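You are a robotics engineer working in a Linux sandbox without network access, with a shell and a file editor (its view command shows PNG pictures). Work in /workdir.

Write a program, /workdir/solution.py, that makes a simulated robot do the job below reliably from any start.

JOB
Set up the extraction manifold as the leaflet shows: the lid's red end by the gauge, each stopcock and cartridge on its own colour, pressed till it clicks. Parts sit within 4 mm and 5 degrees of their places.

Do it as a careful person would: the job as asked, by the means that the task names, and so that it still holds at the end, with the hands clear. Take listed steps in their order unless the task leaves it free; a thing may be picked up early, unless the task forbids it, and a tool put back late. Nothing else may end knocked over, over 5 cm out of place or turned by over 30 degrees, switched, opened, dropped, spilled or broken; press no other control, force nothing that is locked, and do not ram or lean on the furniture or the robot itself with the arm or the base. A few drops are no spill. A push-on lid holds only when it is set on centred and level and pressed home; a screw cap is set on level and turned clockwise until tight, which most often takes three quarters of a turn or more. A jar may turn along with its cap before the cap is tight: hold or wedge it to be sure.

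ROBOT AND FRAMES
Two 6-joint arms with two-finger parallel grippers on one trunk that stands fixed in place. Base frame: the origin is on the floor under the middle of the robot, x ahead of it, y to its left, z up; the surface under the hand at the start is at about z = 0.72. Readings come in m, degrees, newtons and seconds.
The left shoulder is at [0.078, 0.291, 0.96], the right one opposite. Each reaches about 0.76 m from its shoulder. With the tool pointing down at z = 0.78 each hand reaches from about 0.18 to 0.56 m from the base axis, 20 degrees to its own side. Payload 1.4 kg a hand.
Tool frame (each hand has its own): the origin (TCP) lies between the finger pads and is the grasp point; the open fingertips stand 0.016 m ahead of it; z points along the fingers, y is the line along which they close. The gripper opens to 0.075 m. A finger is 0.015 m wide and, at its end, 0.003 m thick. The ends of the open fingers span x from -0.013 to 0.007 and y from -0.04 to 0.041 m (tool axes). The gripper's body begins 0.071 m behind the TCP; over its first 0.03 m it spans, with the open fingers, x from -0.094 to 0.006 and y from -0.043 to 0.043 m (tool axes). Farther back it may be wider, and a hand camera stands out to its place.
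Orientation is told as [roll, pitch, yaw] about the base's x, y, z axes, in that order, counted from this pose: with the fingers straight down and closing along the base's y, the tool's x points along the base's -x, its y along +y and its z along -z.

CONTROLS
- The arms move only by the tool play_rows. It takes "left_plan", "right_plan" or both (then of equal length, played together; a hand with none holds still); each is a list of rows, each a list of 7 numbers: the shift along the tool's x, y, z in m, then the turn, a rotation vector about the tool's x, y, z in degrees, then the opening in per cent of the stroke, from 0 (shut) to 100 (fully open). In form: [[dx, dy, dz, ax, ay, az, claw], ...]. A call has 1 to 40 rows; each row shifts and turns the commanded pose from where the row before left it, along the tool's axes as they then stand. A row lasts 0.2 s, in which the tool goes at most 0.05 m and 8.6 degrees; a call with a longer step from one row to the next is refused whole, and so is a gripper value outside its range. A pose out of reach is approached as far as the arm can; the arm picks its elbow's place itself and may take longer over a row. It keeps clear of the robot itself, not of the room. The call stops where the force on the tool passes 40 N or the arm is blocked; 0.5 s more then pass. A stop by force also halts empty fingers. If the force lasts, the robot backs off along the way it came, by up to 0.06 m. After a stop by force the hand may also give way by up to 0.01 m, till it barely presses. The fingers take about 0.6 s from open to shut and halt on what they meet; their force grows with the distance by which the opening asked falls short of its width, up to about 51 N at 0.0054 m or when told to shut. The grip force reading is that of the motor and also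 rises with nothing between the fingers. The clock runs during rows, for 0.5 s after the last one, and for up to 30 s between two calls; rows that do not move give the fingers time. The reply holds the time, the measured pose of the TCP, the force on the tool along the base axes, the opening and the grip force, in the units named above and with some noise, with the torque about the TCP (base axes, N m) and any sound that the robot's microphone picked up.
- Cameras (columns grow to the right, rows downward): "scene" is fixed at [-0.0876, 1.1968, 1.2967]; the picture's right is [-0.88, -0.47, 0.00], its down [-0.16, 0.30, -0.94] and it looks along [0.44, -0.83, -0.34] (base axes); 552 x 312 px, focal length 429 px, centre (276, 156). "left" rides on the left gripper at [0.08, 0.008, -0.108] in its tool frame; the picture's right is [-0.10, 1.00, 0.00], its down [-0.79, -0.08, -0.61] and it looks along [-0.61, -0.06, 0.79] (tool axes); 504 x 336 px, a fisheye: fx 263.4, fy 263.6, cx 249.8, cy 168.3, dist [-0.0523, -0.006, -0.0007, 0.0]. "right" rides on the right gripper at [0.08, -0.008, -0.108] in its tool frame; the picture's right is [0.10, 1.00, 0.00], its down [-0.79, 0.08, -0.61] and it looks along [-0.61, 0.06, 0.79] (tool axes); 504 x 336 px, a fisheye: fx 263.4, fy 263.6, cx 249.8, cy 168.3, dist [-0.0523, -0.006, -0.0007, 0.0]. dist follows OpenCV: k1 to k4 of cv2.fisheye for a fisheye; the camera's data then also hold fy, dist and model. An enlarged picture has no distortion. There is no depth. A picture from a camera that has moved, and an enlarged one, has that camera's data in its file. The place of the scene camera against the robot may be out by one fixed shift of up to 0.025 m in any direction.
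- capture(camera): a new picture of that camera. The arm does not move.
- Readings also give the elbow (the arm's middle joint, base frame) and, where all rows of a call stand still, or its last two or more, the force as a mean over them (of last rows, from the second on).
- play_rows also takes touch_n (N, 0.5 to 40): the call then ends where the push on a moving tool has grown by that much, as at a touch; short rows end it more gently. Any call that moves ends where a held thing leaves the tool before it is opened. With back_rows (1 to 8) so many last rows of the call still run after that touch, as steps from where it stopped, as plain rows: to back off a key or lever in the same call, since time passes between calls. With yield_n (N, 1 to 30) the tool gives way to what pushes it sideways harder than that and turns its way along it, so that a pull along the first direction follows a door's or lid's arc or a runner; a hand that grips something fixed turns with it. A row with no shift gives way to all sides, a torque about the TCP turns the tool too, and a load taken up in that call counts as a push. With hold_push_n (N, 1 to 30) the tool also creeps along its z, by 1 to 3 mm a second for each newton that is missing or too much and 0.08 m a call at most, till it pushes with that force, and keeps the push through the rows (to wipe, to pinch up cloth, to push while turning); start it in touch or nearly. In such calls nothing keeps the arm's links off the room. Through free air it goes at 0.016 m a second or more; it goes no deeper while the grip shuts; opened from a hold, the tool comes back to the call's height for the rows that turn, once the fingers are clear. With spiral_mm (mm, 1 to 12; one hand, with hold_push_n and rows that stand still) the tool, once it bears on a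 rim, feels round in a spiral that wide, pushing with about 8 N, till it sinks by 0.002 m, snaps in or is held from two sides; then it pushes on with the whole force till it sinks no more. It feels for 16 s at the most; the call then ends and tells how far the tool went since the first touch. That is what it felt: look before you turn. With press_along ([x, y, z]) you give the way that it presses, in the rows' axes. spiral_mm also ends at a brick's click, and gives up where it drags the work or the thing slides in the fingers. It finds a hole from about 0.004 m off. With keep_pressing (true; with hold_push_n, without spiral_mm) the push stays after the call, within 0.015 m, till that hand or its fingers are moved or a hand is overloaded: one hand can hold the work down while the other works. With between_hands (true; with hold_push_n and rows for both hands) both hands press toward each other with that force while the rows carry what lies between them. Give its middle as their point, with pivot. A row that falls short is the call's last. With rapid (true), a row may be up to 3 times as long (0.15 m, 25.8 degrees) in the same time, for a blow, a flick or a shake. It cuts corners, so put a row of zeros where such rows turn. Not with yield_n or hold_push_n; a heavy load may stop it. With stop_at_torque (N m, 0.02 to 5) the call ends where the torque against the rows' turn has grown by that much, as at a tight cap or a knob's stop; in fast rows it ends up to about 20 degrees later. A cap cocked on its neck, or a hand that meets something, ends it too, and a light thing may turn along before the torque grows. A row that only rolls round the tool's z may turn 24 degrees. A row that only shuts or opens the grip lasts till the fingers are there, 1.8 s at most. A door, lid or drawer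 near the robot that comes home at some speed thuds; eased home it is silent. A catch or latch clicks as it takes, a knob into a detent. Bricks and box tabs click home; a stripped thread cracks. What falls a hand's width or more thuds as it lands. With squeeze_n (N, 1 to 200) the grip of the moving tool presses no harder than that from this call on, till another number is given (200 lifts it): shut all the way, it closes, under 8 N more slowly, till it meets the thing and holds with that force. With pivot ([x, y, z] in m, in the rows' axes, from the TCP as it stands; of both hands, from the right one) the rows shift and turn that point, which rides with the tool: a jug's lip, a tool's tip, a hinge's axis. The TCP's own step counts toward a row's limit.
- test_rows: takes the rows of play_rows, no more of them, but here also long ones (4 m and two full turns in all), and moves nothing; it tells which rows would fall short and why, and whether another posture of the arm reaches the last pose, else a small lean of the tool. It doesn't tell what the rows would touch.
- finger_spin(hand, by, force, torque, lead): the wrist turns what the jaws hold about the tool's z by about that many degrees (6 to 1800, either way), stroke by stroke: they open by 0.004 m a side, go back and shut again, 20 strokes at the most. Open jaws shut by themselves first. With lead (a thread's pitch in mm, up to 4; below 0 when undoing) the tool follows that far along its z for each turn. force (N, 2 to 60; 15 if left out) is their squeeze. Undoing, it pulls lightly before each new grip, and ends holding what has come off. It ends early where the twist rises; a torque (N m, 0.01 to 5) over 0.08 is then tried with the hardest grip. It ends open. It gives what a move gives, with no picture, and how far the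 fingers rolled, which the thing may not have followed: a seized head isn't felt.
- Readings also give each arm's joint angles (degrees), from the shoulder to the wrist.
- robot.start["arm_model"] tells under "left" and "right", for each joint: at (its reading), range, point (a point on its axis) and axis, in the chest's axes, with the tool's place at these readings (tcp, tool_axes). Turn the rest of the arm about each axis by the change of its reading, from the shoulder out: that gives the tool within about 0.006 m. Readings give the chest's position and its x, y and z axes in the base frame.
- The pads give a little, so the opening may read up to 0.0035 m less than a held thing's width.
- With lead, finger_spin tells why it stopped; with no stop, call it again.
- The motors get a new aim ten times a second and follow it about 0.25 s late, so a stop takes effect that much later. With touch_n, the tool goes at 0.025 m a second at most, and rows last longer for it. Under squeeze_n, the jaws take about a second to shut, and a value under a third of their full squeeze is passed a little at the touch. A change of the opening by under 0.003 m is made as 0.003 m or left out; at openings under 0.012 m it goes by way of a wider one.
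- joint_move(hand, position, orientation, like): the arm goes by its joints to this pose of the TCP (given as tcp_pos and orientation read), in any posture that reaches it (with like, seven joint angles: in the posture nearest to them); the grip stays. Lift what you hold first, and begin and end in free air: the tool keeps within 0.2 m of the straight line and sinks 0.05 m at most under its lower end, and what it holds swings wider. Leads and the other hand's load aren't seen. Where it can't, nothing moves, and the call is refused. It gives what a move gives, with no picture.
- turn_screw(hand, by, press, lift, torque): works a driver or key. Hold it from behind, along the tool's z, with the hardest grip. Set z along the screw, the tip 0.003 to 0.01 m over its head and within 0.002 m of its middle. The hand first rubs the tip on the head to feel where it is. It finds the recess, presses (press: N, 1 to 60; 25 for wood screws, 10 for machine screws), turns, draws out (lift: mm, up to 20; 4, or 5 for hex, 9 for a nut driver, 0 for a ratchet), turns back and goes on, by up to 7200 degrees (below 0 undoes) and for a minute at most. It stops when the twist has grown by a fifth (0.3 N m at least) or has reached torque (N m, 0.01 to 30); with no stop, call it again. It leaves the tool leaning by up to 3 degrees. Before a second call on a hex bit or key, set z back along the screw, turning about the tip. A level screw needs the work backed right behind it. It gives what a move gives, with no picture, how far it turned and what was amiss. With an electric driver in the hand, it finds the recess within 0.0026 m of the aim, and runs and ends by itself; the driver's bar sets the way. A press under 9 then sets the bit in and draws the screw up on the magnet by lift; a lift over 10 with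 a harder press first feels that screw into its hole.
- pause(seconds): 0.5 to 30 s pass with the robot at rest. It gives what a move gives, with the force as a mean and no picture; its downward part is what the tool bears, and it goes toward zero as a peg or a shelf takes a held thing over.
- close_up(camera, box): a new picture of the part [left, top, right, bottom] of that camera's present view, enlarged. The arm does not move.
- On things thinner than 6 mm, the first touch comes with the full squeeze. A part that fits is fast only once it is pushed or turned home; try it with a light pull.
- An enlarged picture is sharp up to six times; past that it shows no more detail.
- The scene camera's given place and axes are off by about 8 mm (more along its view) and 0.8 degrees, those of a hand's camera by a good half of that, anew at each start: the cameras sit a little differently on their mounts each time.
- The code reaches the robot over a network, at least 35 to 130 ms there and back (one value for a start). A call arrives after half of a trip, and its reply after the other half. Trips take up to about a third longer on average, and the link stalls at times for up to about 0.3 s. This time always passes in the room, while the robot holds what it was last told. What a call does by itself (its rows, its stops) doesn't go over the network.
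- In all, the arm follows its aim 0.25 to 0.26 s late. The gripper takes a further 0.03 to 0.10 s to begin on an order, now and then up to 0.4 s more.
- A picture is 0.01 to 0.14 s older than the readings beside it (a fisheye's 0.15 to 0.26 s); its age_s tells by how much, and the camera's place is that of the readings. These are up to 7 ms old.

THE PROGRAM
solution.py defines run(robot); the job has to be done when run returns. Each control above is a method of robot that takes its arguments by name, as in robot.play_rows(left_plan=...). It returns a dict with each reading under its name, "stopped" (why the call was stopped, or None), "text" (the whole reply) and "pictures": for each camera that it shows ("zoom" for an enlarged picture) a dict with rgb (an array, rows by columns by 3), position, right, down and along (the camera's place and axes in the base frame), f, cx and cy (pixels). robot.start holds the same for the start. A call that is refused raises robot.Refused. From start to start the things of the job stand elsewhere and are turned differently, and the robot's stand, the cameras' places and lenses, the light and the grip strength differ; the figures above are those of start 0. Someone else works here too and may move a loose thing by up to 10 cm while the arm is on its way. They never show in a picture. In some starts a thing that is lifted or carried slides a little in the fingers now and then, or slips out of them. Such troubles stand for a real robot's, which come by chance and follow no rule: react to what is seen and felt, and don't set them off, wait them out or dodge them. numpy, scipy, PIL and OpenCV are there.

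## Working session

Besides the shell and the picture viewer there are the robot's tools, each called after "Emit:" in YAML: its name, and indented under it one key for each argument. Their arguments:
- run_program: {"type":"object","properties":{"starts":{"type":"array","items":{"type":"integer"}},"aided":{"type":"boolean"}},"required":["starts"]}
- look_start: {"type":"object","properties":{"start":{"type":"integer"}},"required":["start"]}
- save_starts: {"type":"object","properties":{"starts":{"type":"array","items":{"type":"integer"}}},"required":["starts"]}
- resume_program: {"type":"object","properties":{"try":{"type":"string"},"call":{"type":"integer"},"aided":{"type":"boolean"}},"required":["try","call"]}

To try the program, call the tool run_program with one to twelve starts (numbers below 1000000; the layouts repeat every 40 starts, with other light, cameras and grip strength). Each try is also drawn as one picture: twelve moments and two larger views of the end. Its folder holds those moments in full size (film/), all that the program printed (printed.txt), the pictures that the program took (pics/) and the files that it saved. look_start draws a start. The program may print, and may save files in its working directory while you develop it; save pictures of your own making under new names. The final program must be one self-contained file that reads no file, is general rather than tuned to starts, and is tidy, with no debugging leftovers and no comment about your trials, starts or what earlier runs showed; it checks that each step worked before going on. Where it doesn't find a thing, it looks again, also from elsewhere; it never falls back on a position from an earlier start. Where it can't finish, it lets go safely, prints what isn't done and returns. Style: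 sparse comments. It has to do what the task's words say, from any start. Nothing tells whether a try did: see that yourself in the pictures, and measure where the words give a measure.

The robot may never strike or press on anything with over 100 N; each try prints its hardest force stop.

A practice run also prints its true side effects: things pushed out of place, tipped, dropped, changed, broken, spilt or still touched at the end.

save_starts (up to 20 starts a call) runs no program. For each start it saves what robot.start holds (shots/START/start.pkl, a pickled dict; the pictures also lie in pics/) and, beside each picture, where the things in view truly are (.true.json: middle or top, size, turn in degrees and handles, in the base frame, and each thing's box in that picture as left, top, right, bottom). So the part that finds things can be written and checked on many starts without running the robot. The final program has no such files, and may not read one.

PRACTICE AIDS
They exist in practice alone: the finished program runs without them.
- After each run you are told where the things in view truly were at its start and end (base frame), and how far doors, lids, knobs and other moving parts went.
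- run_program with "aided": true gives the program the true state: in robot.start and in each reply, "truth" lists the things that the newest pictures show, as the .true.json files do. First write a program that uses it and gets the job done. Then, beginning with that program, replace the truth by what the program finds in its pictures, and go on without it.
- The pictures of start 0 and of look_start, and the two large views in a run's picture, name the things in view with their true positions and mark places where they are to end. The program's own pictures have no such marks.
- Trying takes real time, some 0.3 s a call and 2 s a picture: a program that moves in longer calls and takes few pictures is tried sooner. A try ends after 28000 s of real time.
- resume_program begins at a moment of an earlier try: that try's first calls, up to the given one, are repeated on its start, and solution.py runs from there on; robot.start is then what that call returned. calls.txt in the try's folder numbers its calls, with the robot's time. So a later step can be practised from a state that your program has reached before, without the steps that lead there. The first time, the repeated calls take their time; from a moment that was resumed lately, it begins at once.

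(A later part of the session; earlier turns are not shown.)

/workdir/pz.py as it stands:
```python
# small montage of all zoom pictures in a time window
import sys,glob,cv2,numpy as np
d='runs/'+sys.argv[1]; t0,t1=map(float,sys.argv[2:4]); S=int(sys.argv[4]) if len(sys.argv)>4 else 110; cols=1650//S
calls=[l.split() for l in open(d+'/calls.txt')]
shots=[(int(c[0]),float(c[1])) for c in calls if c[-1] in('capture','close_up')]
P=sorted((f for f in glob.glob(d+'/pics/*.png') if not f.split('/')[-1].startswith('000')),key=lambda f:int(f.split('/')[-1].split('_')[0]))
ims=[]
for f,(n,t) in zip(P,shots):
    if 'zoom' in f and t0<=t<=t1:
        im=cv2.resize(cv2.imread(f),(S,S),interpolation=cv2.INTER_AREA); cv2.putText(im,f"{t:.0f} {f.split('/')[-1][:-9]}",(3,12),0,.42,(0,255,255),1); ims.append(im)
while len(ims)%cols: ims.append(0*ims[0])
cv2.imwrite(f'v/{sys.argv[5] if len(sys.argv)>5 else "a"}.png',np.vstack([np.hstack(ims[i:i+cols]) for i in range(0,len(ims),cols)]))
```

View /workdir/v/a.png

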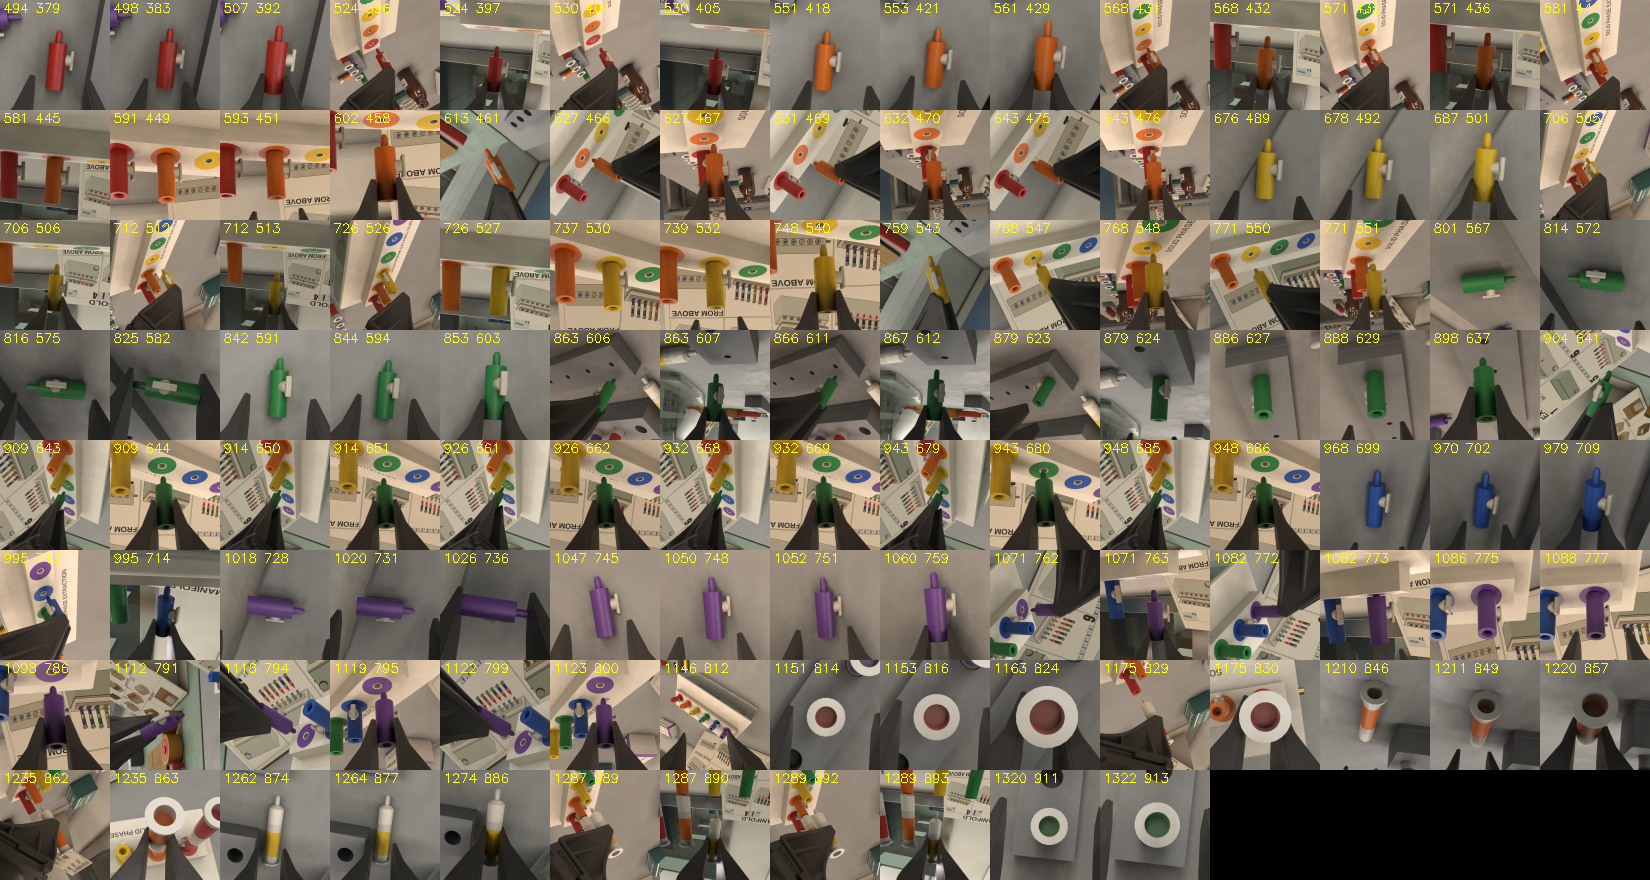

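```bash
cd /workdir && awk '($2>505 && $2<552) || ($2>566 && $2<592) || ($2>978 && $2<1019)' runs/039_start73/calls.txt | awk '{printf "%s:%s:%s  ", $1,$2,substr($4,1,4)}'; echo; grep -n "STIFFNESS =" src/*.py; python3 pz.py 039_start97 700 1500 110 a; python3 pz.py 039_start116 480 720 137 b
```

```text
350:505.8:play  351:507.1:play  352:507.2:clos  353:511.1:play  354:518.7:play  355:524.0:play  356:524.0:clos  357:524.1:clos  358:526.1:play  359:527.0:play  360:528.0:play  361:529.0:play  362:529.9:play  363:530.0:clos  364:530.1:clos  365:531.6:play  366:532.6:play  367:533.6:play  368:534.5:play  369:535.8:play  370:537.4:play  371:538.8:play  372:539.9:play  373:541.1:play  374:542.6:play  375:544.1:play  376:551.1:play  377:551.1:clos  378:551.4:capt  388:568.1:play  389:568.2:clos  390:568.2:clos  391:570.0:play  392:571.0:play  393:571.1:clos  394:571.1:clos  395:573.0:play  396:574.2:play  397:575.5:play  398:576.7:play  399:577.9:play  400:579.4:play  401:580.8:play  402:580.8:clos  403:580.9:clos  404:585.6:play  405:590.6:play  406:590.7:clos  656:978.8:play  657:978.8:clos  658:981.2:play  659:988.8:play  660:994.5:play  661:994.6:clos  662:994.7:clos  663:996.5:play  664:997.5:play  665:998.4:play  666:999.4:play  667:1000.4:play  668:1001.8:play  669:1003.1:play  670:1004.3:play  671:1005.5:play  672:1007.0:play  673:1008.4:play  674:1018.2:play  675:1018.2:clos  676:1018.4:capt  
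src/10_base.py:142:STIFFNESS = np.array([80, 80, 80, 10, 10, 10.0])
```

```bash
cd /workdir && cmp solution.py final_039.py && echo same && wc -l src/*.py && cat src/75_hands.py
```

```text
same
   212 src/10_base.py
   304 src/20_arm.py
   220 src/30_view.py
   148 src/35_shapes.py
    50 src/36_models.py
   267 src/40_fit.py
   187 src/50_find.py
   181 src/60_space.py
   176 src/62_grips.py
   201 src/64_routes.py
   149 src/70_bench.py
   355 src/72_eyes.py
   395 src/75_hands.py
   206 src/80_job.py
   156 src/90_dev.py
  3207 total
# ---------------------------------------------------------------- picking and putting

HOVER = 0.014
# How far off a thing's lower end may be and still go in.
PLAY = {"vial": 0.0014, "stopcock": 0.001, "cartridge": 0.002}
PECKS = [np.zeros(3)] * 2 + [1.3 * heading(angle * DEG) for angle in (0, 180, 60, 240, 120, 300)]
# The lid may be set on with one long side lower than the other.
ROLLS = pose(turn(0, np.array([0, -4, 4, -8, 8]) * DEG))
# How the carrier is tilted into a corner of the tank: shift, roll and pitch, push.
TILTING = [((-0.008, -0.008, 0), (8, 3), (0, 0, -2)),
           ((0, -0.008, 0), (8, 3), (3.5, 0, -2)),
           ((0, -0.008, -0.005), (8, 0), (2.5, 0, -2)),
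           ((0, 0, -0.005), (8, 0), (1.4, 3, -2)),
           ((0, 0, -0.016), (0, 0), (1, 1.4, -4))]


def overtop(thing, tool):
    """How far the thing stands above the fingertips."""
    return max(thing.corners[:, 2].max() - apply(tool, TIP_CORNERS)[:, 2].min(), 0)


def hover_over(arm, thing, tool):
    above, slack = reachable(arm, shifted(tool, (overtop(thing, tool) + np.array([[0.035], [0.025], [0.015], [0.005]])) * EZ))
    return above[np.argmax(np.r_[slack[:-1] > -2 * DEG, True])]


def leave(arm, thing):
    """Takes the open fingers off the thing: straight up, or more along them where the arm doesn't easily reach so high."""
    ways = []
    for share in 0, 0.5, 1, 3, 20:
        poses = shifted(arm.tool, np.arange(0.012, 0.11, 0.003)[:, None] * unit(EZ - share * arm.tool[:3, 2]))
        q, slack = reachable(arm, poses)
        clear = np.argmax(np.r_[Space([thing.hull]).clearance(*arm_spheres(arm, q[:-1], 0)) > 0.01, True])
        ways.append((min(slack[clear], (q[clear, 2] - 36 * DEG) / 2, 0) - 0.1 * DEG * share, poses[clear]))
    note("leave", *[w[0] / DEG for w in ways])
    arm.glide(max(ways, key=lambda way: way[0])[1], 0.008, False)


class Hands(Eyes):
    def best_gap(self, arm, thing, tool, width):
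        """The opening that leaves the fingers most room on both their sides."""
        gaps = opening(thing.kind, width, thing.upright) + np.arange(0, 0.013, 0.002)
        room = self.space(thing).clearance(*arm_spheres(arm, np.tile(arm.ik(tool)[0], (len(gaps), 1)), gaps))
        return gaps[np.minimum(room, (gaps - gaps[0]) / 2 + 0.001).argmax()]

    # -- picking

    def look_at(self, arm, thing, leg, earlier=()):
        """Spots the thing; a round one that turns out to be rolled is still taken from the same side."""
        before, view = thing.pose, self.spot(arm, thing, earlier)
        spin = spin_between(before, thing.pose) if thing.kind in LYING else 0
        leg.grasp = flat(0, 0, 0, -spin) @ leg.grasp
        return view, abs(spin)

    def approach(self, thing, plan):
        """Brings a hand over the thing for the grip that plan() gives, and has it look from there."""
        def cost():
            grips = Grips(leg.grasp[None], np.array([leg.width]), 0, SPINS[:1])
            return visit_costs(arm, thing.kind, grips, Station(None, thing.pose, thing.depth), self.space(thing), 0, 1).min()

        view = None
        for count in range(4):
            leg, spin = plan(), 0
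            arm, goal = leg.arm, thing.pose @ leg.grasp
            note_leg(leg)
            hover, planned = hover_over(arm, thing, goal), cost()
            fresh = view and view.arm is arm and span(arm.q, hover) < 0.08
            if not fresh:
                self.forget_corrections()
            self.travel(arm, hover, self.best_gap(arm, thing, goal, leg.width))
            if not fresh:
                view, spin = self.look_at(arm, thing, leg)
            change = twist_of(thing.pose @ leg.grasp @ inv(goal), goal[:3, 3])
            if norm(change[:3]) < 0.005 and norm(change[3:]) < 8 * DEG and (count or spin < 15 * DEG) and cost() <= planned + 1.5:
                return leg, view
        raise Failed(f"the {thing} keeps moving")

    def pick(self, thing, plan):
        leg, view = self.approach(thing, plan)
        arm, goal = leg.arm, thing.pose @ leg.grasp
        arm.glide(shifted(goal, (overtop(thing, goal) + 0.005) * EZ))
        self.look_at(arm, thing, leg, [view])
        goal = thing.pose @ leg.grasp
        height = apply(goal, PADS)[2]
        arm.take_aim(shifted(goal, (apply(arm.tool, PADS)[2] - height) * EZ), PADS, 0.0012, 2 * DEG, 3)
        arm.rise(height + 0.003 - apply(arm.tool, PADS)[2], 0.006)
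        arm.take_aim(goal, PADS, 0.0015, 2.5 * DEG, 2)
        if thing.upright:
            arm.dip(PADS, height)
            arm.settle(PADS, height)
        else:
            arm.dip(PADS, height - apply(goal, TIP_CORNERS)[:, 2].min() + thing.corners[:, 2].min() - 0.0025)
        if apply(arm.tool, PADS)[2] > height + 0.009:
            for rack in (t for t in self.others(thing) if "rack" in t.kind):
                rack.lost = Space([rack.hull]).clearance(apply(arm.tool, PADS)[None, None], np.zeros(1), 0.06)[0] < 0.05
            raise Failed("the fingers landed on something")
        # The pads square the thing up, but leave it as it lay along them.
        miss = twist_of(inv(arm.tool) @ goal, PADS) * (1, 0, 1, 0, 1, 0)
        arm.width, arm.clicked = leg.width, False
        arm.grip(0, 6)
        note("shut", arm.gap, 1000 * miss[:3], miss[4] / DEG)
        if arm.emptied or arm.gap > leg.width + 0.003:
            raise Failed(f"the fingers did not close on the {thing}")
        mate, lift, thing.host, thing.depth, thing.fast = self.mate(thing), thing.depth + 0.02, None, 0.0, False
        arm.hold(thing, arm.tool @ motion(miss, PADS) @ inv(leg.grasp))
        arm.weight = WEIGHT.get(thing.kind, 0.0)
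        if mate:
            note("MATE", mate)
            arm.press(shifted(arm.tool, 0.025 * unit((thing.centre - mate.centre) * (1, 1, 0))), -1.5 * EZ, PADS, 8)
        arm.rise(lift + 0.003 * arm.weight)
        self.check_hold(arm)
        return leg

    # -- putting

    def best_seat(self, arm, stations):
        """The station, turned if it may be, that suits the grip best."""
        thing, space, least, chosen = arm.held, self.space(arm.held), np.inf, None
        for station in sorted(stations, key=lambda s: np.min(s.cost)):
            if np.min(station.cost) < least:
                spins = SPINS if thing.kind in LYING and station.free_turn else SPINS[:1]
                spins = ROLLS if thing.kind == "lid" and station.depth else spins
                grips = Grips(arm.grasp[None], np.array([arm.width]), 0, spins)
                costs = station.cost + visit_costs(arm, thing.kind, grips, station, space, 0.3, 1)[0] + 16 * abs(spins[:, 2, 1])
                if costs.min() < least:
                    least, chosen = costs.min(), replace(station, local=station.local @ spins[costs.argmin()])
        if not chosen:
            raise Failed(f"the {thing} can't be set down with this grip")
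        note("seat", least, chosen.host, yaw_of(chosen.local) / DEG, chosen.drop)
        return chosen

    def post_helper(self, arm, station):
        """The other hand looks at the opening from the side."""
        aside = unit(arm.tool[:3, 1] * (1, 1, 0))
        return self.watch([arm.other], station.mouth + 0.004 * EZ,
                          lambda way: abs(unit(way * (1, 1, 0)) @ aside) - 1.5 * norm(way) - 1.5 * abs(unit(way)[:, 2] - 0.55))

    def put(self, arm, stations):
        thing, helper = arm.held, None
        self.forget_corrections()

        def hover():
            return arm.above(arm.tool_for(station, station.depth), arm.tip, HOVER + 0.002 * arm.weight)

        for _ in range(3):
            station = self.best_seat(arm, stations)
            self.travel(arm, hover())
            if station.depth:
                helper = self.post_helper(arm, station)
                self.sight(arm, helper, thing, station)
            if span(arm.q, hover()) < 0.025:
                break
        if station.depth and thing.kind == "lid":
            self.set_lid_on(arm, station)
            return
        if station.depth:
            (self.tilt_in if thing.kind == "carrier" else self.enter)(arm, helper, station)
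        self.lower(arm, station)
        if station.clicks and not arm.clicked:
            self.click(arm, station)
        self.release(arm, station)
        if station.depth and not thing.fast:
            self.check_seat(arm, helper, thing, station)

    def enter(self, arm, helper, station):
        """Dips the held thing's end into its opening; where it lands on the rim, looks and aims anew."""
        thing, play = arm.held, PLAY[arm.held.kind]
        for count, peck in enumerate(PECKS):
            if count:
                for height in 0.01, 0.014:
                    if (thing.at() - station.mouth)[2] < 0.005:
                        arm.dip(arm.tip, station.mouth[2] + height)
                self.sight(arm, helper, thing, station)
            goal = shifted(arm.tool_for(station, station.depth), play * peck)
            if arm.take_aim(goal, arm.tip, 0.4 * play, 1.3 * DEG) > 2.5 * play:
                self.sight(arm, helper, thing, station)
                arm.take_aim(shifted(arm.tool_for(station, station.depth), play * peck), arm.tip, 0.4 * play, 1.3 * DEG)
            arm.dip(arm.tip, station.mouth[2] - 0.0045)
            note("dipped", 1000 * (thing.at() - station.mouth))
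            deeper = shifted(arm.tool, max(station.mouth[2] - 0.011 - thing.at()[2], -0.008) * EZ)
            arm.press(deeper, -(5 if thing.kind in PARTS else 0.5) * EZ, arm.tip)
            miss = thing.at() - station.mouth
            note("PECK", thing.kind, station.host.kind, count, 1000 * miss)
            if arm.clicked or miss[2] < -0.004 and norm(miss[:2]) < 0.006:
                return
        raise Failed(f"the {thing} did not go in")

    def set_lid_on(self, arm, station):
        lid = arm.held
        arm.take_aim(arm.tool_for(station, station.depth), arm.tip, 0.0008, 0.5 * DEG)
        arm.dip(arm.tip, station.pose[2, 3] - 0.006)
        note("lowered", 1000 * (lid.at() - station.pose[:3, 3]))
        self.release(arm, station)
        self.spot_lid(arm, lid)
        self.ease_home(lid)

    def tilt_in(self, arm, helper, station):
        """Sets one corner of the carrier into the tank, slides it against the walls there and levels it."""
        thing = arm.held

        def tool(corner, shift, tilt):
            frame, level = station.pose[:3, :3], arm.tool_for(station, station.depth)
            lean = frame @ (-corner[1] * tilt[0], corner[0] * tilt[1], 0) * DEG
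            return shifted(turned(level, lean, station.mouth), frame @ (corner * shift))

        def ease(corner):
            slack = reachable(arm, np.array([tool(corner, shift, tilt) for shift, tilt, _ in TILTING]))[1]
            return min(slack.min(), 3 * DEG) + DEG * CHANCE.random()

        for count, corner in enumerate(sorted(np.array(list(product((1, -1), (1, -1), [1]))), key=ease)[:0:-1]):
            if count:
                arm.rise(station.mouth[2] + 0.016 - thing.at()[2], 0.005)
                arm.glide(arm.tool_for(station, station.depth + 0.016), 0.005)
                self.sight(arm, helper, thing, station)
            first = tool(corner, *TILTING[0][:2])
            arm.glide(shifted(first, 0.02 * EZ), 0.005)
            arm.take_aim(first, arm.tip, 0.0015, 0.8 * DEG, 3)
            arm.dip(arm.tip, station.mouth[2] + 0.002)
            for shift, tilt, force in TILTING:
                arm.press(tool(corner, shift, tilt), station.pose[:3, :3] @ (corner * force), arm.tip, 4)
                note("tilting", corner[:2], *twist_of(inv(station.pose) @ shifted(thing.pose, -station.depth * EZ), np.zeros(3)).reshape(2, 3) * [[1000], [1 / DEG]])
            arm.press(arm.tool_for(station, station.depth - 0.03), -2 * EZ, arm.tip, 4)
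            self.check_hold(arm)
            note("sunk", 1000 * (thing.corners[::2, 2] - station.mouth[2]))
            if thing.corners[::2, 2].max() < station.mouth[2] - 0.014:
                return
        raise Failed(f"the {thing} did not go in")

    def lower(self, arm, station):
        """Lowers the held thing till it rests, or to where it is to be let fall."""
        thing = arm.held
        for peck in PECKS[1:]:
            lean = cross(peck, EZ) * 1.7 * DEG
            goal = turned(arm.tool_for(station, 0), lean, station.pose[:3, 3] + 0.05 * EZ)
            if thing.at()[2] - station.pose[2, 3] > 0.004:
                arm.glide(goal, 0.007, False)
            if station.clicks:
                return
            if not station.drop:
                arm.press(goal, -(3 + arm.weight) * EZ, arm.tip, 2)
            note("lowered", 1000 * (thing.at() - station.pose[:3, 3]))
            if thing.at()[2] - station.pose[2, 3] < (0.01 if station.drop else 0.005) or not station.depth:
                return
            arm.rise(0.009)
        raise Failed(f"the {thing} did not go right down")

    def click(self, arm, station):
        """Presses ever harder till the thing clicks."""
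        with suppress(Failed):
            for force in 8, 14, 18, 23, 28:
                stopped = arm.press(arm.tool_for(station, 0), -force * EZ, arm.tip)
                miss = arm.held.at() - station.pose[:3, 3]
                note("press", force, hardest_push(arm, arm.q), 1000 * miss, stopped)
                if arm.clicked or "force" in (stopped or "") or norm(miss[:2]) > 0.008 or miss[2] < -0.012:
                    break
        if not arm.clicked:
            raise Failed(f"the {arm.held} did not click")

    def release(self, arm, station):
        thing, arm.held, arm.weight = arm.held, None, 0.0
        slip = (thing.kind in SIGNS) * (thing.at() - station.seat[:3, 3]) * (1, 1, 0)
        thing.pose, thing.fast = shifted(station.seat, slip), arm.clicked
        thing.host, thing.depth = station.host, station.depth + station.drop
        if thing.kind in LYING:
            arm.press(arm.tool_for(station, 0), -1.5 * EZ, arm.tip, 2, keen=0)
        elif not station.drop:
            arm.follow([arm.q], False)
        arm.grip(self.best_gap(arm, thing, arm.tool, arm.width), 4)
        leave(arm, thing)
        thing.fast &= arm.clicked

    def check_seat(self, arm, helper, thing, station):
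        place = self.sight(arm, helper, thing, station)
        if place is None:
            thing.host = thing.host if thing.kind in WEIGHT else None
            raise Missing(thing)
        note("SEATED", thing, twist_of(inv(thing.pose) @ place, np.zeros(3)) * np.repeat((1000, 1 / DEG), 3))
        if thing.kind not in LYING or not station.holds(replace(thing, pose=place)):
            thing.pose = place

    def lid_miss(self, lid):
        """How the lid is shifted and turned from lying level in the tank."""
        return twist_of(inv(flat(*lid.host.at(LID_SEAT), yaw_of(lid.host.pose))) @ lid.pose, np.zeros(3))

    def seat_lid(self, lid):
        tank = lid.host
        self.relocate(lid, flat(*lid.at()[:2], TABLE + LID_SEAT, yaw_of(lid.pose)))
        level = flat(*lid.at()[:2], TABLE, yaw_of(lid.pose))
        self.relocate(lid, tank.pose @ inv(level) @ lid.pose)
        self.relocate(tank, level)
        lid.fast = True

    def secure_lid(self, lid):
        """Looks whether the lid still lies level in the tank, and pushes it home if it doesn't."""
        self.forget_corrections()
        for aside in lid.pose[:3, 1], -lid.pose[:3, 1]:
            arm = self.watch(self.arms, lid.centre, lambda way: -6 * norm(way - 0.15 * aside - 0.2 * EZ))
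            if arm:
                self.spot_lid(arm, lid)
                off = self.lid_miss(lid)
                note("LEVEL", 1000 * off[:3], off[3:] / DEG)
                if abs(off[3]) < 2.8 * DEG and abs(off[4]) < DEG:
                    self.seat_lid(lid)
                    return
        self.ease_home(lid)

    def ease_home(self, lid):
        """Pushes the lid along and across, toward its low side or the middle, till it lies level and goes no farther."""
        axis, stops = 0, 0
        for count in range(7):
            off = self.lid_miss(lid)
            high_side = off[:2] + (-0.12 * off[4], 0.15 * off[3])
            way = -math.copysign(1, high_side[axis]) * heading(yaw_of(lid.pose) + axis * math.pi / 2)
            stopped = self.nudge_lid(lid, way, abs(off[axis]) + 0.015, 5 + count / 2)
            axis, stops = (1 - axis, stops + 1) if stopped else (axis, 0)
            off = self.lid_miss(lid)
            note("LID", stopped, 1000 * off[:3], off[3:] / DEG)
            if stops >= 2 and norm(off[:3]) < 0.018 and abs(off[3]) < 3.2 * DEG and abs(off[4]) < (0.9 + 0.15 * count) * DEG:
                self.seat_lid(lid)
                return
        raise Failed("the lid did not drop in")

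    def nudge_lid(self, lid, way, length, force):
        """Pushes the lid by its bar; tells whether it came to a stop within this length."""
        spot = lid.centre + 0.094 * lid.pose[:3, 0] * round(-way @ lid.pose[:3, 0]) - 0.004 * way
        chosen = pusher([lid], spot, 0.035 * way, [0.0205], self.arms, self.space(lid))
        if not chosen:
            raise Failed("the lid can't be pushed home")
        arm, start = chosen[0], shifted(chosen[1], -0.003 * way - lid.centre)
        self.forget_corrections()
        self.travel(arm, hover_over(arm, lid, shifted(start, lid.centre)))
        arm.grip(0, 4)
        self.spot_lid(arm, lid)
        start = shifted(start, lid.centre)
        arm.glide(shifted(start, 0.02 * EZ))
        arm.take_aim(start, PADS, 0.0015, 3 * DEG, 2)
        arm.dip(PADS, apply(start, PADS)[2])
        arm.settle(PADS, apply(start, PADS)[2])
        gap = run_up(lid, arm, start, way)
        note("push", arm.side, way @ lid.pose[:3, :3], "tool z", start[:3, 2] @ lid.pose[:3, :3], "x", start[:3, 0] @ lid.pose[:3, :3], "gap", gap, arm.q / DEG)
        gone = arm.urge(way, gap + length, force) - gap
        self.relocate(lid, shifted(lid.pose, max(gone - 0.005, 0) * way))
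        arm.glide(start, 0.005, False)
        arm.rise(0.035)
        self.spot_lid(arm, lid)
        return gone < length

    def best_shove(self, thing):
        """A shove for a thing that can't be gripped; where that won't free it, a little one for what hems it in."""
        plan = plan_shove(thing, self.arms, self.space(thing))
        if not plan or plan.cost > 7 or thing in self.shoved:
            for stack in (self.stack(t) for t in self.hemming(thing, 0.04) if t not in self.shoved):
                aside = plan_clearing(stack, thing, self.arms, self.space(*stack), self.space(thing, *stack))
                if aside:
                    return aside
        if not plan:
            raise Stuck(f"the {thing} can't be reached")
        return plan

    def shove(self, plan):
        thing, arm, start, way = plan.thing, plan.arm, plan.start, plan.way
        before, weight = thing.centre, WEIGHT.get(thing.kind, 0)
        self.forget_corrections()
        if thing.kind == "tank":
            arm.grip(0, 4)
            self.travel(arm, arm.ik(shifted(start, 0.025 * EZ))[0])
        else:
            self.travel(arm, hover_over(arm, max(self.stack(thing), key=lambda t: t.centre[2]), start))
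            self.spot(arm, thing)
            if norm(thing.centre - before) > 0.008:
                return
            start = shifted(start, thing.centre - before)
            arm.grip(0, 4)
            arm.glide(shifted(start, (overtop(thing, start) + 0.005) * EZ))
        self.shoved.append(thing)
        arm.glide(start, 0.005, False)
        arm.press(start, -weight * EZ, PADS)
        gap = run_up(thing, arm, start, way)
        if thing.kind in LYING or weight:
            arm.press(shifted(start, (gap + plan.length) * way), weight * (0.7 * way - EZ), PADS, 12)
        else:
            arm.urge(way, gap + plan.length, 20 if thing.kind == "tank" else 9)
        note("shoved", thing, way, plan.length, gap, 1000 * (arm.tool - start)[:3, 3], plan.cost)
        self.relocate(thing, shifted(thing.pose, max((arm.tool - start)[:3, 3] @ way - gap, 0) * way))
        thing.lost = True
        arm.rise(min(overtop(thing, arm.tool), 0.03) + 0.02)

    def recover(self):
        """After a mishap, empty hands open and all hands back away."""
        for arm in self.arms:
            if arm.held and arm.emptied:
                arm.held.lost, arm.held, arm.weight = True, None, 0.0
            if not arm.held and not arm.claw:
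                arm.grip(max(arm.gap, arm.width) + 0.008, 4)
            self.withdraw(arm)
```

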